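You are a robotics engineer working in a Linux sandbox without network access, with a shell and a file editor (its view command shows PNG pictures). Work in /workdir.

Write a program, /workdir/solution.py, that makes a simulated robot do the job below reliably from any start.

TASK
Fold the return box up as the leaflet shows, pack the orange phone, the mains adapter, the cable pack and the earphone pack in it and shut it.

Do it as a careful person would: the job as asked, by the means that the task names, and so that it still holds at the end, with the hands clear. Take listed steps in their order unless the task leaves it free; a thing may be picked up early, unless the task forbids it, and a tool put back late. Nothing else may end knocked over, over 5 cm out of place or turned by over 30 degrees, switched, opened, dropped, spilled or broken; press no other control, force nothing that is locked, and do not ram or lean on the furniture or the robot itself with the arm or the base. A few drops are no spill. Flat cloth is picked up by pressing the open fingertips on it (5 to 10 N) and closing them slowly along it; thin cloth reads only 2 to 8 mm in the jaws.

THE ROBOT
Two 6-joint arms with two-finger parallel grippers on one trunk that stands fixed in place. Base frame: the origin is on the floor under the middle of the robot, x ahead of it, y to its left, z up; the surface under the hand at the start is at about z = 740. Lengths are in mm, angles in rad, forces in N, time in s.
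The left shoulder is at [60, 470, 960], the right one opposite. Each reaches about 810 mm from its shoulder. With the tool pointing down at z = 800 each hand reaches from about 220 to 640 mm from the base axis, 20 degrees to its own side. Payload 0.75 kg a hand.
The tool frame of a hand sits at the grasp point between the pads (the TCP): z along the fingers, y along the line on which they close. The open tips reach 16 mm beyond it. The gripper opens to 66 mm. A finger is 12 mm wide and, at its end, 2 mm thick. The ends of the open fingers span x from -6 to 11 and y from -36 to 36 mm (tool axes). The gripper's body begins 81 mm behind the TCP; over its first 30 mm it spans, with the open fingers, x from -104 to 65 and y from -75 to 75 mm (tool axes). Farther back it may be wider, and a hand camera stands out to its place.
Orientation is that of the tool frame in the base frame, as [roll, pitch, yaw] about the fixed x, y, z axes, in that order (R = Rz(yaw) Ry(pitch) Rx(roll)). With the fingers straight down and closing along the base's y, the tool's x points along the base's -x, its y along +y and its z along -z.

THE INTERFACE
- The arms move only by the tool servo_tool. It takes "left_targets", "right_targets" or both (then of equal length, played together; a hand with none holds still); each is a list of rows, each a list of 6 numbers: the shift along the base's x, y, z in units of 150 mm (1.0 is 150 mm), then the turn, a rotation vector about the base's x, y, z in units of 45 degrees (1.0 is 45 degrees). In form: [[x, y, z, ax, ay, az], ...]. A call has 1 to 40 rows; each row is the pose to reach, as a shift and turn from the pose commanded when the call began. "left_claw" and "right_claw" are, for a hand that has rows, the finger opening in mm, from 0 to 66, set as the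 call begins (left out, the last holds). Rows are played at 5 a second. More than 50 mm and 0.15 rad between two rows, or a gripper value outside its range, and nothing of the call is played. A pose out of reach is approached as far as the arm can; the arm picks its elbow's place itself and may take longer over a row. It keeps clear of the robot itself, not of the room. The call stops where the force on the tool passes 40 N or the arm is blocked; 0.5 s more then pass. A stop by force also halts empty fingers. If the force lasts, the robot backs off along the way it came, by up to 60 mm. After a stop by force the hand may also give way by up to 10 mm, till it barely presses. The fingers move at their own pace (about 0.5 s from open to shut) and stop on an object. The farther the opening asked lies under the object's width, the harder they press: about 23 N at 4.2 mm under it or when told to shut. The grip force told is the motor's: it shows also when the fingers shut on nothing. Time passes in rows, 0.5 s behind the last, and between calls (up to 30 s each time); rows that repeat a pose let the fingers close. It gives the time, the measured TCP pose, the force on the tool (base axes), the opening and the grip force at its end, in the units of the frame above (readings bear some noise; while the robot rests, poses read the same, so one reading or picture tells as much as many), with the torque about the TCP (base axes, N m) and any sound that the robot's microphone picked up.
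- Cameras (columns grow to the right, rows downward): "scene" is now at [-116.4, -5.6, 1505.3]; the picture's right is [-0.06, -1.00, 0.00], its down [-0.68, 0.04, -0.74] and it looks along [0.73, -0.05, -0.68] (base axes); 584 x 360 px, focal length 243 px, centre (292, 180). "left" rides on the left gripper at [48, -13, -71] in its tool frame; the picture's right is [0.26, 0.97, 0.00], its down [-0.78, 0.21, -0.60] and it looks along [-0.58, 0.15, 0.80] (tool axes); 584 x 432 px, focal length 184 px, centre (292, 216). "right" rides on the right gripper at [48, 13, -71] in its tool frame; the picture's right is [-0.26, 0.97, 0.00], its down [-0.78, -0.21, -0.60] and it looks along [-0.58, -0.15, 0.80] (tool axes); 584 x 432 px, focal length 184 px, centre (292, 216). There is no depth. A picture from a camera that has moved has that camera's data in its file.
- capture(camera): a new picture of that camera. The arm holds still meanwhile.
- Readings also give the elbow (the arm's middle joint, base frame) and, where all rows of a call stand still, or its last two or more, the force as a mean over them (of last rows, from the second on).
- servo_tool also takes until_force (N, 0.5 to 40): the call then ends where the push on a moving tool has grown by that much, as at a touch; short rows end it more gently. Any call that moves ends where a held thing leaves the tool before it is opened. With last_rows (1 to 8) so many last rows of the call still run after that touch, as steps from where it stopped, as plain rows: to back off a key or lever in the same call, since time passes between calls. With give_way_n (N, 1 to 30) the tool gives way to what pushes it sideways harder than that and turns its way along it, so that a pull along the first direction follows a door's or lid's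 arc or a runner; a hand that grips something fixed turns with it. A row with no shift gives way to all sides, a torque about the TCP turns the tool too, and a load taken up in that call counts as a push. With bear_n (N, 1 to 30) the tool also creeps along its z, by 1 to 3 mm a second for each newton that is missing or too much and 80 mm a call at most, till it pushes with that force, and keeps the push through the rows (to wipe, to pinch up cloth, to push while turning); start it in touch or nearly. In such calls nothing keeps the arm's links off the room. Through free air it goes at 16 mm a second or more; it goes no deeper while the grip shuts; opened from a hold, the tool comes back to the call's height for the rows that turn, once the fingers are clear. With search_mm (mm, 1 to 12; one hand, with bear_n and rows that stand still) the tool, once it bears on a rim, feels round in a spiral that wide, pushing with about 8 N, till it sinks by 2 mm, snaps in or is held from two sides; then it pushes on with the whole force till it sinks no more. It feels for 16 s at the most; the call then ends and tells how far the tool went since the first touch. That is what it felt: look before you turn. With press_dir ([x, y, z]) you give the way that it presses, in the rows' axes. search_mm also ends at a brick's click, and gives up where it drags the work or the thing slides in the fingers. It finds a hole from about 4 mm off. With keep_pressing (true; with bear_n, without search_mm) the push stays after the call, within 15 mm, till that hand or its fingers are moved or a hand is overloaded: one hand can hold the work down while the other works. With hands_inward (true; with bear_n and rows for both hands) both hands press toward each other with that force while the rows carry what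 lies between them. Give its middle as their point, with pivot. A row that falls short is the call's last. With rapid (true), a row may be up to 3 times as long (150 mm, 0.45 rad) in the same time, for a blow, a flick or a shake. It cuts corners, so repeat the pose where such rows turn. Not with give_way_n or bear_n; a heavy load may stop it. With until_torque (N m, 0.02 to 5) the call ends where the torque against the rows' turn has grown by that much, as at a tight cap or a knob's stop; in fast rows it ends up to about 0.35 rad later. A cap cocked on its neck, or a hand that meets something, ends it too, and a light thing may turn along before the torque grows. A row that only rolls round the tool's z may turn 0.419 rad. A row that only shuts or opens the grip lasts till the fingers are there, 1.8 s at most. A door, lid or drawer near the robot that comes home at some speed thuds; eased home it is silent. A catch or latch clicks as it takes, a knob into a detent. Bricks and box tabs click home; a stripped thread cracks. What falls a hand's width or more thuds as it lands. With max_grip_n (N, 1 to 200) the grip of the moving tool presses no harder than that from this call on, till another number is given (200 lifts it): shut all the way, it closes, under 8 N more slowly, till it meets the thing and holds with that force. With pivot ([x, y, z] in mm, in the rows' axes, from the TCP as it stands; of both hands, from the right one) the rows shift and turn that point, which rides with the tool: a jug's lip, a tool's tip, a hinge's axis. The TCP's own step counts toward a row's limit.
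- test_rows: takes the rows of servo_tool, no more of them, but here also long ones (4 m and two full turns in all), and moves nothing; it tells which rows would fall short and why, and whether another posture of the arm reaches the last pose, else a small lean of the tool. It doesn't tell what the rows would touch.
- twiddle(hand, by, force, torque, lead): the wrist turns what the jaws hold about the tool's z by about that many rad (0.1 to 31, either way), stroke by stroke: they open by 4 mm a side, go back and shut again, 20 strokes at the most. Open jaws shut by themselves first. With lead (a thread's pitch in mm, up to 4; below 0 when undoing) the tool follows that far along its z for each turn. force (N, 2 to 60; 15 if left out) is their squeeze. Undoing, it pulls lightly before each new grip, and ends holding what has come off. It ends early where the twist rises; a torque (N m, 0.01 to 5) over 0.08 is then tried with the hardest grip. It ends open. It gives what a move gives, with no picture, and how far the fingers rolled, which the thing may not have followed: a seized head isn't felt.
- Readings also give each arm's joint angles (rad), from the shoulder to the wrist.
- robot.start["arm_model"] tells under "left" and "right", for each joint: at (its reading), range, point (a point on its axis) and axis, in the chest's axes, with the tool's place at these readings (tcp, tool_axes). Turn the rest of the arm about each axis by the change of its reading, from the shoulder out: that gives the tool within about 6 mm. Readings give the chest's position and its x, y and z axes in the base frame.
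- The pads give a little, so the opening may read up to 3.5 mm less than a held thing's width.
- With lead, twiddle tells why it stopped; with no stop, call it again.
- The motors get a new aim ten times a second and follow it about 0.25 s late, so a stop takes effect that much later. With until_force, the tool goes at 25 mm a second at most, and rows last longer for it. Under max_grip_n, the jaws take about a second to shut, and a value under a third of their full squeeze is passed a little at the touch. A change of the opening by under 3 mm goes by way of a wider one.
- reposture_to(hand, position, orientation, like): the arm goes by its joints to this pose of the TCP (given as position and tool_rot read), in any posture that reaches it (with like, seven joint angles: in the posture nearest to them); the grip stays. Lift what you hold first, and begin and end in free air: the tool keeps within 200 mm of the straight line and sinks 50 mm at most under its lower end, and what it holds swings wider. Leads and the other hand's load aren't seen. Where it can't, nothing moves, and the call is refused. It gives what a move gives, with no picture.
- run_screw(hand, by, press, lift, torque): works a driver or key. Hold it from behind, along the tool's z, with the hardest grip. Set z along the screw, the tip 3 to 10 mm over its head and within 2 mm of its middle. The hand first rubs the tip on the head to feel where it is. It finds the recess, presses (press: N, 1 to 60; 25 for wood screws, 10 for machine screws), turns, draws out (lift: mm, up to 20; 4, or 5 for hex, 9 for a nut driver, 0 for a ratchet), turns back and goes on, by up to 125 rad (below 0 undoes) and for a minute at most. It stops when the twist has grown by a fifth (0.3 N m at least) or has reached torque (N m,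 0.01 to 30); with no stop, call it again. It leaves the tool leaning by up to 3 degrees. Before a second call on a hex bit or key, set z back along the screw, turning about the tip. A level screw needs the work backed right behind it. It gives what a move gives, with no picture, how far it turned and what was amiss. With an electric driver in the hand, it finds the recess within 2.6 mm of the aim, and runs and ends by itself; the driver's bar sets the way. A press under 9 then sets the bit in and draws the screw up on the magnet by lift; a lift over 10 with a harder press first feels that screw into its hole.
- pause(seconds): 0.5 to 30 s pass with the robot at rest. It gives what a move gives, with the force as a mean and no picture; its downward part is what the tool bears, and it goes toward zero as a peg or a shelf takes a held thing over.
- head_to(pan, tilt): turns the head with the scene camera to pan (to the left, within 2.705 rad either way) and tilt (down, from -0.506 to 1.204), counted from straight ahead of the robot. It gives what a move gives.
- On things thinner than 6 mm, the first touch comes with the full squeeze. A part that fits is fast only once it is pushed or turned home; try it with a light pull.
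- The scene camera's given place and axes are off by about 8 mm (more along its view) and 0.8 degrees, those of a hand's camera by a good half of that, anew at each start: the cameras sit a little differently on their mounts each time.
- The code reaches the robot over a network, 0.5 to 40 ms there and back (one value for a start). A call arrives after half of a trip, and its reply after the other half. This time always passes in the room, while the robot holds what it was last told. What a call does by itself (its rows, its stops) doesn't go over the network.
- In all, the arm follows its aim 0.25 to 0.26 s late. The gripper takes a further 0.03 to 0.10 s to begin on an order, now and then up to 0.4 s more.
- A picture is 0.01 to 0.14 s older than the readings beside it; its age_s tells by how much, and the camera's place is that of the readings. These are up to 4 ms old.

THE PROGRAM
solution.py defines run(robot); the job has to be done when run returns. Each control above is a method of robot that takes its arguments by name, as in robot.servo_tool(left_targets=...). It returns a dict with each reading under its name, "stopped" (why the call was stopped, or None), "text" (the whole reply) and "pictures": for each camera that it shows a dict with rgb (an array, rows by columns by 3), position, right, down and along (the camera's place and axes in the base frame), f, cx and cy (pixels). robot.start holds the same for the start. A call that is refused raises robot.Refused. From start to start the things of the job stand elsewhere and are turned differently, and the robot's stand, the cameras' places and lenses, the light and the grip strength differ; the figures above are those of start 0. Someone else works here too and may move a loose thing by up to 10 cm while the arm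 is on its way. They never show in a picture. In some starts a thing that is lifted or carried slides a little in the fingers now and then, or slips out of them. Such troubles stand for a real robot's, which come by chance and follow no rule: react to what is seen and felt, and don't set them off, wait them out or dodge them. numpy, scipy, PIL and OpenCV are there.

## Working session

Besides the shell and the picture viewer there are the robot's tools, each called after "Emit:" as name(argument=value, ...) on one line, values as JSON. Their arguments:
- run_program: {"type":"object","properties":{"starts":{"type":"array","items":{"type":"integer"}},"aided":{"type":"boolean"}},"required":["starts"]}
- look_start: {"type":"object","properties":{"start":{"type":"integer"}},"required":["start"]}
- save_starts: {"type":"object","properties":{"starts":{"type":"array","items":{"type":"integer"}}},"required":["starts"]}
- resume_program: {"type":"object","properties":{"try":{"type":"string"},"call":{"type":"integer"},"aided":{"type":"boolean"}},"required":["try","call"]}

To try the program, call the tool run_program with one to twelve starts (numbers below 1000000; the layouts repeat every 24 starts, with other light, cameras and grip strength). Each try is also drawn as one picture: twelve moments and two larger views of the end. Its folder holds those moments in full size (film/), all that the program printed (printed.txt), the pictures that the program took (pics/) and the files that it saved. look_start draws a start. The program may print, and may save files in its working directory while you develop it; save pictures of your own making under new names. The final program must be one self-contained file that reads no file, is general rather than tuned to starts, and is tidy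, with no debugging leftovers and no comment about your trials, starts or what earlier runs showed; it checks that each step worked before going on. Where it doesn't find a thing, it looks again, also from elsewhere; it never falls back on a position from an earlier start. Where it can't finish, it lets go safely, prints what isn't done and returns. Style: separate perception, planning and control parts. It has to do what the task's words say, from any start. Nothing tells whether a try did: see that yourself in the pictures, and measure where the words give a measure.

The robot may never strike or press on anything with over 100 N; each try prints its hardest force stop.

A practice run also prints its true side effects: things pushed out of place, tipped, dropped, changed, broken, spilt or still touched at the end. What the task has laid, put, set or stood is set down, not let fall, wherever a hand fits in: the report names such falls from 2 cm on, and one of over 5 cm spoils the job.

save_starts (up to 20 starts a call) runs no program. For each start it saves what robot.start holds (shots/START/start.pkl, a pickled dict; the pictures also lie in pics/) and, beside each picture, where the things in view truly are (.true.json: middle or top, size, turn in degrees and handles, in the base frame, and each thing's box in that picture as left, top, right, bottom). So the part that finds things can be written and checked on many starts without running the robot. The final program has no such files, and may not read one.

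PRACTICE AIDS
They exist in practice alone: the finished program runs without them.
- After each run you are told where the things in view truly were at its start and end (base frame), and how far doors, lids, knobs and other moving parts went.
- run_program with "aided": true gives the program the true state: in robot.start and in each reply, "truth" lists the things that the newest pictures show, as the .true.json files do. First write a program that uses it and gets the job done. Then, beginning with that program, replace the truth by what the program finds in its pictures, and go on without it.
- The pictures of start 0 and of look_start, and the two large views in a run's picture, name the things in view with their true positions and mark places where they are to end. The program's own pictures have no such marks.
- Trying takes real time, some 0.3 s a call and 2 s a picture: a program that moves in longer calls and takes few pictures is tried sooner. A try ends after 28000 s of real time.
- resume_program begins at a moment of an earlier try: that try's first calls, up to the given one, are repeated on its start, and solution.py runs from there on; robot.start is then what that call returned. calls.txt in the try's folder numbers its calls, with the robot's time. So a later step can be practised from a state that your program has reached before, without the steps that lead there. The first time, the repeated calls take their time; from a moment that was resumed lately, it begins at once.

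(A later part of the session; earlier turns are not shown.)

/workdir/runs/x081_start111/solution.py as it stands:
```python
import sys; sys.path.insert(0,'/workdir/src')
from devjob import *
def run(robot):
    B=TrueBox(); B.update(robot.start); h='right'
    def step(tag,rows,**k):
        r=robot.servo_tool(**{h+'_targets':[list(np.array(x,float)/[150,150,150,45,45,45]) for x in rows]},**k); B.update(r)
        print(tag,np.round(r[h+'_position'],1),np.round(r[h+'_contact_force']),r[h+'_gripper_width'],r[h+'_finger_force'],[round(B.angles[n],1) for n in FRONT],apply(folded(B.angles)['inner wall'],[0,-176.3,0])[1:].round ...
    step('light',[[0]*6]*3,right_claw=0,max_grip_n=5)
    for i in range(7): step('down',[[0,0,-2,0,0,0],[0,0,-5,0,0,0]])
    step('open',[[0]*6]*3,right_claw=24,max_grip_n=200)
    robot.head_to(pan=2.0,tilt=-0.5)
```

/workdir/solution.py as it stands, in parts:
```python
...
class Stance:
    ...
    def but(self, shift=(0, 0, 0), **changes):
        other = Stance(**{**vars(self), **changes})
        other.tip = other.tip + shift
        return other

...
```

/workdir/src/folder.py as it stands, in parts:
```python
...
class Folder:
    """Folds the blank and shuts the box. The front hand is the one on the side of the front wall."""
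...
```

```bash
cd /workdir && cat dev_solution.py && cp dev_solution.py solution.py && cat >> solution.py <<'EOF'
import folder
_orig=folder.Folder.lift_by_flap; _of=folder.on_flap; _n=[0]
def _lf(s):
    _n[0]+=1
    folder.on_flap=(lambda *a: _of(*a).but((0,-19,0))) if _n[0]==1 else _of
    _orig(s)
folder.Folder.lift_by_flap=_lf
EOF
echo "106_start416 crease_lid" > from.txt
```

```text
import sys; sys.path.insert(0,'/workdir/src')
import devrun
run=devrun.make()
```

Emit:
resume_program(try="106_start416", call=553, aided=true)

```text
start 416: the program ran to its end; ended at 1191 s after 226 calls; force stops 1, the hardest at 41 N; side effects: none; picture: runs/107_start416/film.png
truly, at the start (base frame, mm): return box middle [416.0, -26.0, 741.0], turned 156.0 degrees; orange phone middle [483.0, 309.0, 748.0], turned 153.0 degrees; return box inside top [416.0, -28.0, 743.0], turned 156.0 degrees; mains adapter middle [345.0, 265.0, 751.0], turned -108.0 degrees; cable pack middle [506.0, -360.0, 750.0], turned -95.0 degrees; earphone pack middle [560.0, -199.0, 749.0], turned 89.0 degrees; return box back wall middle [377.0, -117.0, 741.0], turned to -0.0 degrees (shut 90.0, open 0.0); return box lid middle [339.0, -202.0, 741.0], turned to -0.0 degrees (shut 90.0, open 0.0); return box right back ear middle [264.0, -66.0, 741.0], turned to 0.0 degrees (shut 90.0, open 0.0); return box right lid wing middle [234.0, -159.0, 741.0], turned to 0.0 degrees (shut 90.0, open 0.0); return box right front ear middle [344.0, 115.0, 741.0], turned to -0.0 degrees (shut 90.0, open 0.0); return box right side middle [303.0, 24.0, 741.0], turned to 0.0 degrees (shut 90.0, open 0.0); return box inner wall middle [479.0, 115.0, 741.0], turned to -0.0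 degrees (shut 90.0, open 0.0); return box left back ear middle [490.0, -166.0, 741.0], turned to 0.0 degrees (shut 90.0, open 0.0); return box wall top middle [468.0, 90.0, 741.0], turned to -0.0 degrees (shut 90.0, open 0.0); return box left lid wing middle [441.0, -250.0, 741.0], turned to 0.0 degrees (shut 90.0, open 0.0)
truly, at the end (base frame, mm): return box middle [384.0, 3.0, 741.0], turned -178.0 degrees; return box wall top middle [382.0, 74.0, 791.0], turned to 81.8 degrees (shut 90.0, open 0.0); return box front wall middle [381.0, 77.0, 766.0], turned to 89.5 degrees (shut 90.0, open 0.0); return box back wall middle [387.0, -72.0, 766.0], turned to 87.4 degrees (shut 90.0, open 0.0); return box inner wall middle [382.0, 70.0, 767.0], turned to 97.3 degrees (shut 90.0, open 0.0); return box lid flap middle [382.0, 66.0, 771.0], turned to 87.4 degrees (shut 90.0, open 0.0)
truly, parts that move: return box back wall turns from 90 (shut) to 0 (open) degrees: -0 at the start, -0.8 to 90.5 on the way, 87.4 at the end; return box lid turns from 90 (shut) to 0 (open) degrees: -0 at the start, -0.9 to 92.5 on the way, 92.2 at the end; return box right back ear turns from 90 (shut) to 0 (open) degrees: 0 at the start, -25.8 to 154.5 on the way, 89.4 at the end; return box right lid wing turns from 90 (shut) to 0 (open) degrees: 0 at the start, 0 to 172 on the way, 100.1 at the end; return box right front ear turns from 90 (shut) to 0 (open) degrees: -0 at the start, -25.9 to 146.8 on the way, 89.6 at the end; return box right side turns from 90 (shut) to 0 (open) degrees: 0 at the start, 0 to 145.6 on the way, 89.5 at the end; return box inner wall turns from 90 (shut) to 0 (open) degrees: -0 at the start, -0 to 108.7 on the way, 97.3 at the end; return box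 left back ear turns from 90 (shut) to 0 (open) degrees: 0 at the start, -27.9 to 157.7 on the way, 89.4 at the end
```

```bash
cd /workdir && rm from.txt; cp fallback_104.py solution.py; cut -c1-170 runs/107_start416/out.txt | head -70; tail -5 runs/107_start416/out.txt
```

```text
- slide the box @553
  556l 84/0.85 e-5,-0,-0.1 FW89:90 WT83:84 IW96:96 flap68?:65 NS89:89 NFE90:90 NBE89:94 nw101?:101 FS89:89 FFE90?:90 FBE91:93 fw100?:105 grip_wall
  563s 353/0.88 e-3,1,-0.3 
- raise the back wall @563
  566l 85/0.85 e-4,0,-0.1 grip_wall
  571r 111/0.93 e-5,-2,-0.1 lift_by_flap
  !572 STOP stopped in row 6 (right hand): the force on the tool passed its limit at 41 N (the reading raise_back>lift_by_flap
  !! Trouble while trying to raise the back wall: stopped in row 6 (right hand): the force on the tool passed its limit at 41 N (the readings are from after the stop); th
  580s 353/0.80 e-6,-5,-0.4 flap54:65 
- raise the back wall @580
  583l 88/0.84 e-4,-0,-0.2 grip_wall
  588r 107/0.95 e-3,-3,-0.2 flap54:55 lift_by_flap
  599r 124/0.81 e-5,-3,-0.4 BW0?:12 flap62:55 lift_by_flap
  618s 368/0.87 e-6,-12,-0.0 BW10?:37 lid8:13 NBE89?:87 
== raise_back call 618 clock 920 [392 32 182.9] FW90 WT82 IW97 BW10? lid8 flap62 NS89? NFE90? NBE89? nw101 FS89? FFE90? FBE90? fw100
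- slide the box @618
  621l 74/0.81 e-6,-0,-0.1 BW42:37 grip_wall
  628s 304/0.97 e-5,-4,0.7 flap62?:61 
- pack the earphone pack @628
  630r 63/0.97 e-5,-3,0.7 pick
    item earph r [615, -280, 749] t0 e-5,-3,-1 [1.35, 1.35]
  632r 47/0.98 e-5,-3,0.7 pick
    item earph r [615, -280, 749] t0 e-5,-4,-1 [1.33, 1.33]
  637r 43/0.86 e-4,-2,0.1 regauge
    held earph guess [427, 32, 842] t0 e-4,-4,-1 z840 slid 0.0
  643r 51/0.92 e-4,-3,-0.2 pack
    item earph r [425, 34, 752] t0 e-3,-2,-1 [1.28, 1.28]
    PLACED earphone pack [-74.9 -12.6] -43.7 true [-42.5  30.3  10.5]
  646s 304/0.97 e-5,-4,0.7 
- pack the cable pack @646
  648r 95/1.00 e-5,-3,0.6 BW40:40 pick
    item cable r [506, -360, 750] t0 e-5,-1,-2 [1.34, 1.34]
  650r 184/1.00 e-5,-2,0.8 lid8:7 nw101:108 pick
    item cable r [506, -360, 750] t0 e-5,-2,-1 [1.17, 1.13]
  655r 71/0.94 e-4,-1,0.3 regauge
    held cable guess [406, -42, 842] t0 e-4,-3,1 z843 slid 0.0
  661r 60/0.97 e-3,-0,-0.3 pack
    item cable r [406, -44, 753] t0 e-4,0,-0 [1.33, 1.33]
    PLACED cable pack [ 1.8 72. ] 36.9 true [37.4 32.1 11.5]
  664s 304/0.97 e-5,-3,0.7 flap62?:66 
- pack the orange phone @664
  666l 0/0.00 none e-5,-3,0.7 pick
    item orang l [483, 309, 748] t0 e-5,-1,-1 [1.2, 1.2]
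  668l 0/0.00 none e-5,-3,0.7 pick
    item orang l [483, 309, 748] t0 e-4,-2,-1 [1.24, 1.24]
  674l 30/1.00 e-5,-2,0.7 FBE90:88 regauge
    held orang guess [355, -26, 838] t5 e-4,1,-1 z839 slid 0.0
  680l 41/1.00 e-5,-2,-0.1 pack
    item orang l [357, -25, 751] t0 e-4,-2,-0 [1.2, 1.2]
    PLACED orange phone [-23.   85.7] 31.4 true [ 31.2 -14.2   9.5]
  682l 48/1.00 e-6,-2,-0.2 pick
    item orang l [357, -25, 751] t0 e-4,-1,-0 [1.22, 1.22]
  684l 43/1.00 e-6,-2,-0.3 pick
    item orang l [357, -25, 751] t0 e-4,-2,-0 [1.21, 1.21]
  689l 26/1.00 e-5,-2,-0.2 regauge
    held orang guess [349, -19, 806] t0 e-5,-1,0 z809 slid 0.0
  695l 40/1.00 e-5,-2,-0.3 pack
    item orang l [349, -20, 751] t0 e-4,-2,-0 [1.2, 1.2]
    PLACED orange phone [-26.   82.3] 28.1 true [ 28.6 -17.6   9.5]
  698s 302/0.97 e-5,-4,0.8 
- pack the mains adapter @698
  700l 0/0.00 none e-5,-4,0.8 pick
    item mains l [320, 287, 751] t0 e-6,-2,-1 [1.08, 1.08]
  702l 0/0.00 none e-5,-4,0.8 pick
    item mains l [320, 287, 751] t0 e-6,-2,1 [0.98, 0.98]
  707l 163/0.88 e-5,-3,0.3 regauge
    held mains guess [359, 59, 840] t3 e-3,3,0 z839 slid -7.0
  713l 148/0.85 e-5,-2,0.1 pack
    item mains l [362, 67, 754] t0 e-4,-1,-0 [1.25, 1.25]
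    PLACED mains adapter [-84.9 -34.6] -59.7 true [-58.  -20.8  12.5]
    lid gap 0.1 true 0.4 True
  778s 351/0.85 e-6,-0,-0.1 
== shut call 778 clock 1188 [384 3 182.2] FW90 WT82 IW97 BW87 lid92? flap87 NS90? NFE90? NBE89 nw100? FS90? FFE90? FBE89 fw100?
END [384 3 182.2] FW90 WT82 IW97 BW87 lid92? flap87 NS90? NFE90? NBE89 nw100? FS90? FFE90? FBE89 fw100?
END ora[ 28. -17.  10.] mai[-59. -21.  12.] cab[41. 46. 12.] ear[-41.  40.  10.]
```

```bash
cd /workdir && cp dev_solution.py solution.py && sed -i "s/devrun.make()/devrun.make('raise_back')/" solution.py && echo "106_start416 crease_lid 590" > from.txt
```

```text
(no output)
```

Emit:
resume_program(try="106_start416", call=590, aided=true)

```text
start 416: the program ran to its end; ended at 1071 s after 121 calls; force stops 0; side effects: none; picture: runs/108_start416/film.png
truly, at the start (base frame, mm): return box middle [416.0, -26.0, 741.0], turned 156.0 degrees; orange phone middle [483.0, 309.0, 748.0], turned 153.0 degrees; return box inside top [416.0, -28.0, 743.0], turned 156.0 degrees; mains adapter middle [345.0, 265.0, 751.0], turned -108.0 degrees; cable pack middle [506.0, -360.0, 750.0], turned -95.0 degrees; earphone pack middle [560.0, -199.0, 749.0], turned 89.0 degrees; return box back wall middle [377.0, -117.0, 741.0], turned to -0.0 degrees (shut 90.0, open 0.0); return box lid middle [339.0, -202.0, 741.0], turned to -0.0 degrees (shut 90.0, open 0.0); return box right back ear middle [264.0, -66.0, 741.0], turned to 0.0 degrees (shut 90.0, open 0.0); return box right lid wing middle [234.0, -159.0, 741.0], turned to 0.0 degrees (shut 90.0, open 0.0); return box right front ear middle [344.0, 115.0, 741.0], turned to -0.0 degrees (shut 90.0, open 0.0); return box right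 side middle [303.0, 24.0, 741.0], turned to 0.0 degrees (shut 90.0, open 0.0); return box inner wall middle [479.0, 115.0, 741.0], turned to -0.0 degrees (shut 90.0, open 0.0); return box left back ear middle [490.0, -166.0, 741.0], turned to 0.0 degrees (shut 90.0, open 0.0); return box wall top middle [468.0, 90.0, 741.0], turned to -0.0 degrees (shut 90.0, open 0.0); return box left lid wing middle [441.0, -250.0, 741.0], turned to 0.0 degrees (shut 90.0, open 0.0)
truly, at the end (base frame, mm): return box middle [379.0, -1.0, 741.0], turned -179.0 degrees; orange phone middle [483.0, 309.0, 748.0], turned 153.0 degrees; return box inside top [379.0, -3.0, 743.0], turned -179.0 degrees; mains adapter middle [320.0, 287.0, 751.0], turned -63.0 degrees; cable pack middle [506.0, -360.0, 750.0], turned -95.0 degrees; earphone pack middle [615.0, -280.0, 749.0], turned 90.0 degrees; return box lid flap middle [383.0, -193.0, 895.0], turned to 71.8 degrees (shut 90.0, open 0.0); return box lid middle [383.0, -158.0, 826.0], turned to 8.1 degrees (shut 90.0, open 0.0); return box left lid wing middle [474.0, -145.0, 840.0], turned to 100.3 degrees (shut 90.0, open 0.0); return box back wall middle [381.0, -94.0, 758.0], turned to 40.8 degrees (shut 90.0, open 0.0); return box wall top middle [378.0, 70.0, 791.0], turned to 81.8 degrees (shut 90.0, open 0.0); return box front wall middle [378.0, 73.0, 766.0], turned to 89.5 degrees (shut 90.0, open 0.0); return box right back ear middle [308.0, -68.0, 766.0], turned to 101.3 degrees (shut 90.0, open 0.0); return box inner wall middle [378.0, 66.0, 767.0], turned to 97.3 degrees (shut 90.0, open 0.0); return box left back ear middle [453.0, -70.0, 766.0], turned to 91.0 degrees (shut 90.0, open 0.0)
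truly, parts that move: return box back wall turns from 90 (shut) to 0 (open) degrees: -0 at the start, -0.8 to 90.6 on the way, 40.8 at the end; return box lid turns from 90 (shut) to 0 (open) degrees: -0 at the start, -0.5 to 22.2 on the way, 8.1 at the end; return box right back ear turns from 90 (shut) to 0 (open) degrees: 0 at the start, 0 to 172 on the way, 101.3 at the end; return box right lid wing turns from 90 (shut) to 0 (open) degrees: 0 at the start, 0 to 100.8 on the way, 100.6 at the end; return box right front ear turns from 90 (shut) to 0 (open) degrees: -0 at the start, -0 to 89.6 on the way, 89.6 at the end; return box right side turns from 90 (shut) to 0 (open) degrees: 0 at the start, 0 to 88.9 on the way, 88.9 at the end; return box inner wall turns from 90 (shut) to 0 (open) degrees: -0 at the start, -0 to 98.9 on the way, 97.3 at the end; return box left back ear turns from 90 (shut) to 0 (open) degrees: 0 at the start, 0 to 91 on the way, 91 at the end
```

```bash
cd /workdir && rm from.txt; cp fallback_104.py solution.py; cut -c1-170 runs/108_start416/out.txt | head -50
```

```text
  592s 353/0.87 e-1,0,-0.9 FW90?:89 WT82:84 IW97?:99 flap38:33 NS89?:87 NFE90?:86 NBE89:89 nw101:99 FS89?:93 FFE90?:89~3 FBE90?:90 fw100:106 
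- slide the box @592
  595l 85/0.94 e-4,1,-0.4 grip_wall
  602s 323/0.95 e-2,-0,-0.6 FFE90?:84 
- square the back ears @602
  605l 90/0.93 e-3,-0,-0.4 grip_wall
  610r 89/0.97 e-2,0,-0.9 swing_ear
  620r 83/0.98 e-3,0,-0.7 NS89:92 NBE102:104 swing_ear
  624s 323/0.97 e-3,0,-0.6 flap38:29 
- raise the back wall @624
- slide the box @624
  627l 86/0.93 e-4,-1,-0.5 grip_wall
  634s 351/0.90 e-3,-1,-0.1 NS89:88 
- crease the flap @634
  649r 43/1.00 e-2,-1,-0.4 flap38:35 see_edge
  657r 38/0.87 e-3,-2,-0.4 flap72:70 fold_edge
  662s 349/0.90 e-4,-2,-0.1 WT82:90~3 
- slide the box @662
  665l 86/0.94 e-4,-0,-0.2 grip_wall
  672s 331/0.97 e-2,-1,-0.5 
  675l 91/0.93 e-3,-1,-0.3 grip_wall
  680r 124/0.91 e-6,-6,-0.5 flap72:75 lift_by_flap
  691r 28/0.93 e-2,0,0.1 BW-0?:14~9 lift_by_flap
  710s 333/0.84 e-1,-0,-0.4 BW41:38 lid8:12 
== raise_back call 710 clock 1064 [379 -2 181.1] FW90? WT82 IW97? BW41 lid8 flap72 NS89? NFE90? NBE101 nw101 FS89? FFE90? FBE91? fw100
END [379 -2 181.1] FW90? WT82 IW97? BW41 lid8 flap72 NS89? NFE90? NBE101 nw101 FS89? FFE90? FBE91? fw100
END ora[-110. -308.    6.] mai[  54. -290.   10.] cab[-120.  361.    8.] ear[-230.  283.    8.]
```

```bash
cd /workdir && python build.py && cp final.py solution.py && cp -r src src_109 && head -24 solution.py && grep -n "^import\|^from\|open(\|truth\|pickle\|# dev" solution.py; grep -n "#" solution.py | cut -c1-150; grep -n "print(" solution.py; python -m pyflakes solution.py 2>&1 | head; python -c "import solution; print('imports ok')"
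```

```text
2589 lines; 0 over 120
"""Fold the return box, pack the phone, the adapter, the cable pack and the earphone pack in it, and shut it.

Lengths are in mm and forces in N. Crease angles and leans are in degrees, all other angles in rad.
"""
import re
from types import SimpleNamespace

import cv2
import numpy as np
from scipy.spatial.transform import Rotation


# ----------------------------------------------------------------------------------------------------------------------
# Models: poses, the arms, the blank and the items
# ----------------------------------------------------------------------------------------------------------------------

HANDS = ("left", "right")
UP = np.array([0.0, 0.0, 1.0])


class Trouble(Exception):
    """A move or a look did not go as planned."""


5:import re
6:from types import SimpleNamespace
8:import cv2
9:import numpy as np
10:from scipy.spatial.transform import Rotation
13:# ----------------------------------------------------------------------------------------------------------------------
14:# Models: poses, the arms, the blank and the items
15:# ----------------------------------------------------------------------------------------------------------------------
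182:CREASE_RATE = 1.85      # N mm for each rad and each mm of crease
183:CREASE_KEEPS = 0.62     # the part of a held fold that stays
184:CREASE_PLAY = 15.0      # degrees that a crease bends without taking a set
241:TABS = (36.0, 73.0)     # the span in x of the inner wall's tabs
281:# ----------------------------------------------------------------------------------------------------------------------
282:# Perception: the box, the items and the table in the pictures
283:# ----------------------------------------------------------------------------------------------------------------------
286:WHITE = 261.0           # the value of a clipped channel
288:FIRM = 0.05             # a crease that is known to within so many degrees is locked and does not creep
289:PLATFORM_X = 220.0      # the robot's own platform hides what lies nearer
1084:# ----------------------------------------------------------------------------------------------------------------------
1085:# Planning: fingertip paths, grips and places on the table
1086:# ----------------------------------------------------------------------------------------------------------------------
1093:GRIP_RATE = 5.5         # N of squeeze for each mm that the opening asked lies under the width
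1094:PADS_SHARE = 0.62       # the part of that distance by which the pads give
1334:NEAREST_EDGE = 249.0    # nearer than this, a hand at the blank's edge would meet the trunk
1338:WING_EDGE = 86.0        # in the shut box the wings reach in to this x
1341:# For each item: its middle in the box (x toward the hand that packs it) and the grip's place along it.
1507:# ----------------------------------------------------------------------------------------------------------------------
1508:# Control: the soft arms, the hands, and the moves that fold and pack
1509:# ----------------------------------------------------------------------------------------------------------------------
1897:        self.rolled = 0.0       # about how far the inner wall's crease has been bent
1898:        self.lid_gap = 180.0    # the degrees by which the lid was last seen to stand open
2289:        self.spans = {}         # for each item that was seen to lie in its slot, the span in x that it fills
2397:# ----------------------------------------------------------------------------------------------------------------------
2398:# The job: its steps and their checks
2399:# ----------------------------------------------------------------------------------------------------------------------
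922:def footprint(points, margin=0.0):
939:def box_footprint(places, angles, margin):
941:    covered = np.any([footprint(box_corners(place, angles, name)) for place in places for name in PANELS], 0)
1026:        beside = box_footprint([self.box.place], self.box.angles, 40.0)
1037:        top = (clearance(self.table.top) > 6) & ~footprint(base) & (GROUND[..., 0] < 720)
1039:                (TABLE_Z + 2 * HALF_CARD, footprint(base), inside > 0))
1044:        others = [footprint(item_corners(other, pose)) for other, pose in self.items.items() if other != name]
1360:        known = np.any([box_footprint([box.place], {}, 16.0)]
1361:                       + [footprint(item_corners(name, pose), 22.0) for name, pose in items.items()], 0)
1384:        way = box_footprint(slide_path(self.box.place, self.home, 25.0), {}, 8.0)
1385:        return way | box_footprint([self.home], {}, 26.0) | box_footprint([self.lid], FOLDED, 36.0)
1887:                print("While drawing back:", trouble)
2358:        bare = table.bare | (footprint(item_corners(name, self.eyes.items[name]), 20.0) & (clearance(table.top) > 6))
2360:            bare &= ~footprint(item_corners(other, pose), 8.0) | (other == name)
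2363:        for_fingers = bare | box_footprint([self.box.place], {}, 20.0)
2433:                    print(f"Trouble while trying to {task}: {trouble}")
2454:            print("Not in sight:", ", ".join(missing))
2474:            return [name for name, pose in items.items() if (footprint(item_corners(name, pose)) & area).any()]
2554:                self.packer.set_aside(name, box_footprint([self.box.place], self.box.angles, 50.0))
2586:        print(f"Stopped: {reason}. Not done: {', '.join(stages).replace('_', ' ')}.")
2588:        print("The box is folded, packed and shut.")
python3.13: No module named pyflakes
imports ok
```

Emit:
run_program(starts=[368,369,370,371,372,373,374,375,376,377,378,379], aided=false)

```text
start 368: the program ran to its end; ended at 1126 s after 734 calls; force stops 0; side effects: none; picture: runs/109_start368/film.png
truly, at the start (base frame, mm): return box middle [416.0, -26.0, 741.0], turned 156.0 degrees; orange phone middle [483.0, 309.0, 748.0], turned 153.0 degrees; return box inside top [416.0, -28.0, 743.0], turned 156.0 degrees; mains adapter middle [345.0, 265.0, 751.0], turned -108.0 degrees; cable pack middle [506.0, -360.0, 750.0], turned -95.0 degrees; earphone pack middle [560.0, -199.0, 749.0], turned 89.0 degrees; return box right front ear middle [344.0, 115.0, 741.0], turned to -0.0 degrees (shut 90.0, open 0.0); return box right side middle [303.0, 24.0, 741.0], turned to 0.0 degrees (shut 90.0, open 0.0); return box front wall middle [456.0, 64.0, 741.0], turned to -0.0 degrees (shut 90.0, open 0.0); return box wall top middle [468.0, 90.0, 741.0], turned to -0.0 degrees (shut 90.0, open 0.0); return box inner wall middle [479.0, 115.0, 741.0], turned to -0.0 degrees (shut 90.0, open 0.0); return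 box right back ear middle [264.0, -66.0, 741.0], turned to 0.0 degrees (shut 90.0, open 0.0); return box back wall middle [377.0, -117.0, 741.0], turned to -0.0 degrees (shut 90.0, open 0.0); return box right lid wing middle [234.0, -159.0, 741.0], turned to 0.0 degrees (shut 90.0, open 0.0); return box left front ear middle [570.0, 16.0, 741.0], turned to -0.0 degrees (shut 90.0, open 0.0); return box lid middle [339.0, -202.0, 741.0], turned to -0.0 degrees (shut 90.0, open 0.0)
truly, at the end (base frame, mm): return box middle [386.0, 3.0, 741.0], turned -178.0 degrees; white plug middle [310.0, 463.0, 744.0], turned 0.0 degrees; blue plug middle [400.0, 478.0, 744.0], turned 0.0 degrees; black plug middle [355.0, 675.0, 745.0], turned 0.0 degrees; return box wall top middle [384.0, 74.0, 791.0], turned to 82.5 degrees (shut 90.0, open 0.0); return box front wall middle [384.0, 77.0, 766.0], turned to 89.5 degrees (shut 90.0, open 0.0); return box back wall middle [389.0, -72.0, 766.0], turned to 87.5 degrees (shut 90.0, open 0.0); return box inner wall middle [384.0, 70.0, 767.0], turned to 96.6 degrees (shut 90.0, open 0.0)
truly, parts that move: return box right front ear turns from 90 (shut) to 0 (open) degrees: -0 at the start, -26.2 to 149.4 on the way, 89.6 at the end; return box right side turns from 90 (shut) to 0 (open) degrees: 0 at the start, 0 to 145.7 on the way, 89.6 at the end; return box front wall turns from 90 (shut) to 0 (open) degrees: -0 at the start, -0.1 to 91 on the way, 89.5 at the end; return box wall top turns from 90 (shut) to 0 (open) degrees: -0 at the start, -0 to 97.3 on the way, 82.5 at the end; return box inner wall turns from 90 (shut) to 0 (open) degrees: -0 at the start, -0 to 109.5 on the way, 96.6 at the end; return box right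 back ear turns from 90 (shut) to 0 (open) degrees: 0 at the start, -26.2 to 154.8 on the way, 89.4 at the end; return box back wall turns from 90 (shut) to 0 (open) degrees: -0 at the start, -0.6 to 90.5 on the way, 87.5 at the end; return box right lid wing turns from 90 (shut) to 0 (open) degrees: 0 at the start, 0 to 172 on the way, 99.9 at the end
The box is folded, packed and shut.

start 369: the program ran to its end; ended at 1217 s after 807 calls; force stops 0; side effects: none; picture: runs/109_start369/film.png
truly, at the start (base frame, mm): return box middle [463.0, -105.0, 741.0], turned 2.0 degrees; orange phone middle [497.0, 301.0, 748.0], turned 38.0 degrees; return box inside top [463.0, -103.0, 743.0], turned 2.0 degrees; mains adapter middle [315.0, 342.0, 751.0], turned 132.0 degrees; cable pack middle [650.0, -376.0, 750.0], turned 33.0 degrees; earphone pack middle [321.0, -376.0, 749.0], turned -45.0 degrees; return box wall top middle [468.0, -231.0, 741.0], turned to -0.0 degrees (shut 90.0, open 0.0); return box front wall middle [467.0, -203.0, 741.0], turned to -0.0 degrees (shut 90.0, open 0.0); return box inner wall middle [469.0, -258.0, 741.0], turned to -0.0 degrees (shut 90.0, open 0.0); return box left front ear middle [343.0, -209.0, 741.0], turned to -0.0 degrees (shut 90.0, open 0.0); return box left side middle [340.0, -109.0, 741.0], turned to 0.0 degrees (shut 90.0, open 0.0); return box right front ear middle [590.0, -200.0, 741.0], turned to -0.0 degrees (shut 90.0, open 0.0); return box right side middle [587.0, -100.0, 741.0], turned to 0.0 degrees (shut 90.0, open 0.0); return box left lid wing middle [343.0, 87.0, 741.0], turned to 0.0 degrees (shut 90.0, open 0.0); return box left back ear middle [336.0, -11.0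, 741.0], turned to 0.0 degrees (shut 90.0, open 0.0); return box back wall middle [460.0, -6.0, 741.0], turned to -0.0 degrees (shut 90.0, open 0.0)
truly, at the end (base frame, mm): return box middle [371.0, -5.0, 741.0], turned -2.0 degrees; orange phone middle [398.0, -23.0, 751.0], turned 88.0 degrees; return box inside top [372.0, -4.0, 743.0], turned -2.0 degrees; mains adapter middle [317.0, -27.0, 754.0], turned 88.0 degrees; cable pack middle [418.0, 38.0, 753.0], turned 177.0 degrees; earphone pack middle [331.0, 34.0, 752.0], turned 178.0 degrees; white plug middle [310.0, 463.0, 744.0], turned 0.0 degrees; blue plug middle [400.0, 478.0, 744.0], turned 0.0 degrees; black plug middle [355.0, 675.0, 745.0], turned 0.0 degrees; return box wall top middle [369.0, -76.0, 791.0], turned to 82.2 degrees (shut 90.0, open 0.0); return box front wall middle [369.0, -80.0, 766.0], turned to 89.5 degrees (shut 90.0, open 0.0); return box left front ear middle [300.0, -74.0, 766.0], turned to 89.6 degrees (shut 90.0, open 0.0); return box inner wall middle [370.0, -73.0, 767.0], turned to 96.9 degrees (shut 90.0, open 0.0); return box back wall middle [374.0, 70.0, 766.0], turned to 87.5 degrees (shut 90.0, open 0.0); return box left back ear middle [302.0, 68.0, 766.0], turned to 89.4 degrees (shut 90.0, open 0.0); return box lid flap middle [370.0, -68.0, 768.0], turned to 86.4 degrees (shut 90.0, open 0.0)
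truly, parts that move: return box wall top turns from 90 (shut) to 0 (open) degrees: -0 at the start, -0 to 96.6 on the way, 82.2 at the end; return box front wall turns from 90 (shut) to 0 (open) degrees: -0 at the start, -0.1 to 91.1 on the way, 89.5 at the end; return box inner wall turns from 90 (shut) to 0 (open) degrees: -0 at the start, -0 to 108.4 on the way, 96.9 at the end; return box left front ear turns from 90 (shut) to 0 (open) degrees: -0 at the start, -28.3 to 146.2 on the way, 89.6 at the end; return box left side turns from 90 (shut) to 0 (open) degrees: 0 at the start, 0 to 147 on the way, 89.5 at the end; return box right front ear turns from 90 (shut) to 0 (open) degrees: -0 at the start, -25.6 to 148.8 on the way, 89.6 at the end; return box right side turns from 90 (shut) to 0 (open) degrees: 0 at the start, 0 to 145.5 on the way, 89.5 at the end; return box left lid wing turns from 90 (shut) to 0 (open) degrees: 0 at the start, 0 to 172 on the way, 99.9 at the end
The box is folded, packed and shut.

start 370: the program ran to its end; ended at 1195 s after 783 calls; force stops 0; side effects: none; picture: runs/109_start370/film.png
truly, at the start (base frame, mm): return box middle [421.0, -56.0, 741.0], turned 148.0 degrees; orange phone middle [400.0, 316.0, 748.0], turned -131.0 degrees; return box inside top [421.0, -57.0, 743.0], turned 148.0 degrees; mains adapter middle [358.0, 210.0, 751.0], turned 126.0 degrees; cable pack middle [611.0, -362.0, 750.0], turned 70.0 degrees; earphone pack middle [437.0, -399.0, 749.0], turned 167.0 degrees; return box right front ear middle [370.0, 95.0, 741.0], turned to -0.0 degrees (shut 90.0, open 0.0); return box right side middle [317.0, 10.0, 741.0], turned to 0.0 degrees (shut 90.0,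 open 0.0); return box left lid wing middle [413.0, -281.0, 741.0], turned to 0.0 degrees (shut 90.0, open 0.0); return box left back ear middle [473.0, -205.0, 741.0], turned to 0.0 degrees (shut 90.0, open 0.0); return box front wall middle [474.0, 28.0, 741.0], turned to -0.0 degrees (shut 90.0, open 0.0); return box wall top middle [489.0, 52.0, 741.0], turned to -0.0 degrees (shut 90.0, open 0.0); return box lid middle [319.0, -218.0, 741.0], turned to -0.0 degrees (shut 90.0, open 0.0); return box right back ear middle [265.0, -73.0, 741.0], turned to 0.0 degrees (shut 90.0, open 0.0); return box inner wall middle [504.0, 75.0, 741.0], turned to -0.0 degrees (shut 90.0, open 0.0); return box lid flap middle [271.0, -293.0, 741.0], turned to 0.0 degrees (shut 90.0, open 0.0)
truly, at the end (base frame, mm): return box middle [380.0, 12.0, 741.0], turned -178.0 degrees; white plug middle [310.0, 413.0, 744.0], turned 0.0 degrees; blue plug middle [400.0, 428.0, 744.0], turned 0.0 degrees; black plug middle [355.0, 625.0, 745.0], turned 0.0 degrees; return box wall top middle [378.0, 83.0, 791.0], turned to 81.9 degrees (shut 90.0, open 0.0); return box front wall middle [377.0, 86.0, 766.0], turned to 89.5 degrees (shut 90.0, open 0.0); return box inner wall middle [378.0, 79.0, 767.0], turned to 97.2 degrees (shut 90.0, open 0.0); return box back wall middle [383.0, -63.0, 766.0], turned to 88.0 degrees (shut 90.0, open 0.0)
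truly, parts that move: return box right front ear turns from 90 (shut) to 0 (open) degrees: -0 at the start, -27.9 to 147.2 on the way, 89.6 at the end; return box right side turns from 90 (shut) to 0 (open) degrees: 0 at the start, 0 to 146.7 on the way, 89.5 at the end; return box left lid wing turns from 90 (shut) to 0 (open) degrees: 0 at the start, 0 to 172 on the way, 100.2 at the end; return box left back ear turns from 90 (shut) to 0 (open) degrees: 0 at the start, -27.6 to 154.5 on the way, 89.5 at the end; return box front wall turns from 90 (shut) to 0 (open) degrees: -0 at the start, -0.1 to 92.1 on the way, 89.5 at the end; return box wall top turns from 90 (shut) to 0 (open) degrees: -0 at the start, -0 to 96.4 on the way, 81.9 at the end; return box lid turns from 90 (shut) to 0 (open) degrees: -0 at the start, -0.8 to 93.8 on the way, 93.8 at the end; return box right back ear turns from 90 (shut) to 0 (open) degrees: 0 at the start, -27.9 to 156.5 on the way, 89.5 at the end
The box is folded, packed and shut.

start 371: the program ran to its end; ended at 1176 s after 749 calls; force stops 0; side effects: none; picture: runs/109_start371/film.png
truly, at the start (base frame, mm): return box middle [390.0, 16.0, 741.0], turned 173.0 degrees; orange phone middle [579.0, 305.0, 748.0], turned -56.0 degrees; return box inside top [390.0, 15.0, 743.0], turned 173.0 degrees; mains adapter middle [341.0, 317.0, 751.0], turned 19.0 degrees; cable pack middle [651.0, -335.0, 750.0], turned -58.0 degrees; earphone pack middle [342.0, -376.0, 749.0], turned 55.0 degrees; return box inner wall middle [408.0, 169.0, 741.0], turned to -0.0 degrees (shut 90.0, open 0.0); return box wall top middle [405.0, 142.0, 741.0], turned to -0.0 degrees (shut 90.0, open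 0.0); return box lid middle [368.0, -175.0, 741.0], turned to -0.0 degrees (shut 90.0, open 0.0); return box back wall middle [378.0, -82.0, 741.0], turned to -0.0 degrees (shut 90.0, open 0.0); return box front wall middle [401.0, 115.0, 741.0], turned to -0.0 degrees (shut 90.0, open 0.0); return box right lid wing middle [255.0, -164.0, 741.0], turned to 0.0 degrees (shut 90.0, open 0.0); return box right back ear middle [256.0, -67.0, 741.0], turned to 0.0 degrees (shut 90.0, open 0.0); return box right front ear middle [279.0, 130.0, 741.0], turned to -0.0 degrees (shut 90.0, open 0.0); return box lid flap middle [357.0, -263.0, 741.0], turned to 0.0 degrees (shut 90.0, open 0.0); return box left lid wing middle [480.0, -191.0, 741.0], turned to 0.0 degrees (shut 90.0, open 0.0)
truly, at the end (base frame, mm): return box middle [383.0, 1.0, 741.0], turned 180.0 degrees; white plug middle [310.0, 463.0, 744.0], turned 0.0 degrees; blue plug middle [400.0, 478.0, 744.0], turned 0.0 degrees; black plug middle [355.0, 675.0, 745.0], turned 0.0 degrees; return box wall top middle [383.0, 72.0, 791.0], turned to 81.5 degrees (shut 90.0, open 0.0); return box front wall middle [383.0, 75.0, 766.0], turned to 89.5 degrees (shut 90.0, open 0.0); return box back wall middle [383.0, -74.0, 766.0], turned to 87.6 degrees (shut 90.0, open 0.0); return box inner wall middle [383.0, 68.0, 767.0], turned to 97.6 degrees (shut 90.0, open 0.0)
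truly, parts that move: return box inner wall turns from 90 (shut) to 0 (open) degrees: -0 at the start, -0 to 109.6 on the way, 97.6 at the end; return box wall top turns from 90 (shut) to 0 (open) degrees: -0 at the start, -0 to 97.6 on the way, 81.5 at the end; return box lid turns from 90 (shut) to 0 (open) degrees: -0 at the start, -0.5 to 93.9 on the way, 93.8 at the end; return box back wall turns from 90 (shut) to 0 (open) degrees: -0 at the start, -1.1 to 90.5 on the way, 87.6 at the end; return box front wall turns from 90 (shut) to 0 (open) degrees: -0 at the start, -0 to 91 on the way, 89.5 at the end; return box right lid wing turns from 90 (shut) to 0 (open) degrees: 0 at the start, 0 to 172 on the way, 100.1 at the end; return box right back ear turns from 90 (shut) to 0 (open) degrees: 0 at the start, -27.9 to 156.5 on the way, 89.4 at the end; return box right front ear turns from 90 (shut) to 0 (open) degrees: -0 at the start, -27.9 to 149.4 on the way, 89.6 at the end
The box is folded, packed and shut.

start 372: the program ran to its end; ended at 974 s after 702 calls; force stops 1, the hardest at 40 N; side effects: none; picture: runs/109_start372/film.png
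truly, at the start (base frame, mm): return box middle [412.0, 16.0, 741.0], turned 176.0 degrees; orange phone middle [540.0, 376.0, 748.0], turned 36.0 degrees; return box inside top [412.0, 14.0, 743.0], turned 176.0 degrees; mains adapter middle [314.0, 347.0, 751.0], turned -36.0 degrees; cable pack middle [347.0, -368.0, 750.0], turned 95.0 degrees; earphone pack middle [602.0, -343.0, 749.0], turned -130.0 degrees; return box right front ear middle [296.0, 124.0, 741.0], turned to -0.0 degrees (shut 90.0, open 0.0); return box wall top middle [421.0, 142.0, 741.0], turned to -0.0 degrees (shut 90.0, open 0.0); return box front wall middle [419.0, 114.0, 741.0], turned to -0.0 degrees (shut 90.0, open 0.0); return box inner wall middle [423.0, 169.0, 741.0], turned to -0.0 degrees (shut 90.0, open 0.0); return box right side middle [288.0, 25.0, 741.0], turned to 0.0 degrees (shut 90.0, open 0.0); return box right back ear middle [281.0, -73.0, 741.0], turned to 0.0 degrees (shut 90.0, open 0.0); return box right lid wing middle [284.0, -171.0, 741.0], turned to 0.0 degrees (shut 90.0, open 0.0); return box back wall middle [404.0, -83.0, 741.0], turned to -0.0 degrees (shut 90.0, open 0.0); return box lid middle [397.0, -176.0, 741.0], turned to 0.0 degrees (shut 90.0, open 0.0); return box left front ear middle [542.0, 106.0, 741.0], turned to -0.0 degrees (shut 90.0, open 0.0)
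truly, at the end (base frame, mm): return box middle [434.0, -22.0, 742.0], turned 179.0 degrees; orange phone middle [540.0, 376.0, 748.0], turned 36.0 degrees; return box inside top [434.0, -24.0, 743.0], turned 179.0 degrees; mains adapter middle [314.0, 347.0, 751.0], turned -36.0 degrees; cable pack middle [347.0, -368.0, 750.0], turned 95.0 degrees; earphone pack middle [602.0, -343.0, 749.0], turned -130.0 degrees; white plug middle [310.0, 463.0, 744.0], turned 0.0 degrees; blue plug middle [400.0, 478.0, 744.0], turned 0.0 degrees; return box lid flap middle [429.0, -304.0, 742.0], turned to 0.7 degrees (shut 90.0, open 0.0); return box right lid wing middle [317.0, -216.0, 742.0], turned to 0.1 degrees (shut 90.0, open 0.0); return box lid middle [430.0, -215.0, 742.0], turned to -0.0 degrees (shut 90.0, open 0.0); black plug middle [355.0, 675.0, 745.0], turned 0.0 degrees; return box left lid wing middle [543.0, -219.0, 742.0], turned to 0.5 degrees (shut 90.0, open 0.0); return box right back ear middle [358.0, -92.0, 769.0], turned to 89.4 degrees (shut 90.0, open 0.0); return box back wall middle [432.0, -121.0, 742.0], turned to -0.0 degrees (shut 90.0, open 0.0); return box wall top middle [435.0, 82.0, 784.0], turned to 29.6 degrees (shut 90.0, open 0.0)
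truly, parts that move: return box right front ear turns from 90 (shut) to 0 (open) degrees: -0 at the start, -24.3 to 146.9 on the way, 84.8 at the end; return box wall top turns from 90 (shut) to 0 (open) degrees: -0 at the start, -0 to 70.2 on the way, 29.6 at the end; return box front wall turns from 90 (shut) to 0 (open) degrees: -0 at the start, -0.1 to 91.8 on the way, 52.5 at the end; return box inner wall turns from 90 (shut) to 0 (open) degrees: -0 at the start, -0 to 124 on the way, 59.3 at the end; return box right side turns from 90 (shut) to 0 (open) degrees: 0 at the start, 0 to 145 on the way, 83.9 at the end; return box right back ear turns from 90 (shut) to 0 (open) degrees: 0 at the start, -24.3 to 155.6 on the way, 89.4 at the end; return box right lid wing turns from 90 (shut) to 0 (open) degrees: 0 at the start, 0 to 0.2 on the way, 0.1 at the end; return box back wall turns from 90 (shut) to 0 (open) degrees: -0 at the start, -2.1 to 5 on the way, -0 at the end
Trouble while trying to lock the front wall: the inner wall does not come in
Trouble while trying to lock the front wall: stopped in row 1 (left hand): the force on the tool passed its limit at 40 N (the readings are from after the stop); the commanded pose is now the measured one
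Trouble while trying to lock the front wall: the inner wall does not come in
Stopped: could not lock the front wall. Not done: fold front, crease lid, raise back, pack, shut.

start 373: the program ran to its end; ended at 1019 s after 669 calls; force stops 0; side effects: none; picture: runs/109_start373/film.png
truly, at the start (base frame, mm): return box middle [395.0, 4.0, 741.0], turned 150.0 degrees; orange phone middle [442.0, 344.0, 748.0], turned -173.0 degrees; return box inside top [394.0, 3.0, 743.0], turned 150.0 degrees; mains adapter middle [312.0, 338.0, 751.0], turned -124.0 degrees; cable pack middle [646.0, -347.0, 750.0], turned -104.0 degrees; earphone pack middle [334.0, -354.0, 749.0], turned -83.0 degrees; return box right front ear middle [339.0, 153.0, 741.0], turned to -0.0 degrees (shut 90.0, open 0.0); return box right side middle [288.0, 67.0, 741.0], turned to 0.0 degrees (shut 90.0, open 0.0); return box lid middle [298.0, -162.0, 741.0], turned to -0.0 degrees (shut 90.0, open 0.0); return box front wall middle [445.0, 89.0, 741.0], turned to -0.0 degrees (shut 90.0, open 0.0); return box back wall middle [345.0, -81.0, 741.0], turned to -0.0 degrees (shut 90.0, open 0.0); return box wall top middle [459.0, 113.0, 741.0], turned to -0.0 degrees (shut 90.0, open 0.0); return box left lid wing middle [394.0, -222.0, 741.0], turned to 0.0 degrees (shut 90.0, open 0.0); return box inner wall middle [473.0, 137.0, 741.0], turned to -0.0 degrees (shut 90.0, open 0.0); return box lid flap middle [253.0, -239.0, 741.0], turned to 0.0 degrees (shut 90.0, open 0.0); return box left back ear middle [452.0, -143.0, 741.0], turned to 0.0 degrees (shut 90.0, open 0.0)
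truly, at the end (base frame, mm): return box middle [379.0, 1.0, 741.0], turned -105.0 degrees; orange phone middle [442.0, 344.0, 748.0], turned -173.0 degrees; return box inside top [381.0, 0.0, 743.0], turned -105.0 degrees; mains adapter middle [312.0, 338.0, 751.0], turned -124.0 degrees; cable pack middle [646.0, -347.0, 750.0], turned -104.0 degrees; earphone pack middle [423.0, 36.0, 752.0], turned -105.0 degrees; white plug middle [310.0, 463.0, 744.0], turned 0.0 degrees; blue plug middle [400.0, 478.0, 744.0], turned 0.0 degrees; return box right lid wing middle [495.0, -126.0, 840.0], turned to 100.6 degrees (shut 90.0, open 0.0); return box right side middle [353.0, -95.0, 766.0], turned to 89.0 degrees (shut 90.0, open 0.0); return box left side middle [406.0, 96.0, 766.0], turned to 89.0 degrees (shut 90.0, open 0.0); return box right back ear middle [429.0, -88.0, 766.0], turned to 89.0 degrees (shut 90.0, open 0.0)
truly, parts that move: return box right front ear turns from 90 (shut) to 0 (open) degrees: -0 at the start, -27.3 to 147.6 on the way, 89.6 at the end; return box right side turns from 90 (shut) to 0 (open) degrees: 0 at the start, 0 to 146.1 on the way, 89 at the end; return box lid turns from 90 (shut) to 0 (open) degrees: -0 at the start, -0.4 to 19.2 on the way, 6.4 at the end; return box front wall turns from 90 (shut) to 0 (open) degrees: -0 at the start, -0.1 to 91 on the way, 89.4 at the end; return box back wall turns from 90 (shut) to 0 (open) degrees: -0 at the start, -0.5 to 43.9 on the way, 41.6 at the end; return box wall top turns from 90 (shut) to 0 (open) degrees: -0 at the start, -0 to 97.9 on the way, 84.7 at the end; return box left lid wing turns from 90 (shut) to 0 (open) degrees: 0 at the start, 0 to 168.6 on the way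, 97.9 at the end; return box inner wall turns from 90 (shut) to 0 (open) degrees: -0 at the start, -0 to 102.8 on the way, 94.4 at the end
Trouble while trying to pack the cable pack: the cable pack lies too far out
Trouble while trying to pack the cable pack: the cable pack lies too far out
Trouble while trying to pack the cable pack: the cable pack lies too far out
Trouble while trying to pack the cable pack: the cable pack lies too far out
Trouble while trying to pack the cable pack: the cable pack lies too far out
Trouble while trying to pack the cable pack: the cable pack lies too far out
Trouble while trying to pack the cable pack: the cable pack lies too far out
Trouble while trying to pack the cable pack: the cable pack lies too far out
Stopped: could not pack the cable pack. Not done: pack, shut.

start 374: the program ran to its end; ended at 1179 s after 785 calls; force stops 0; side effects: none; picture: runs/109_start374/film.png
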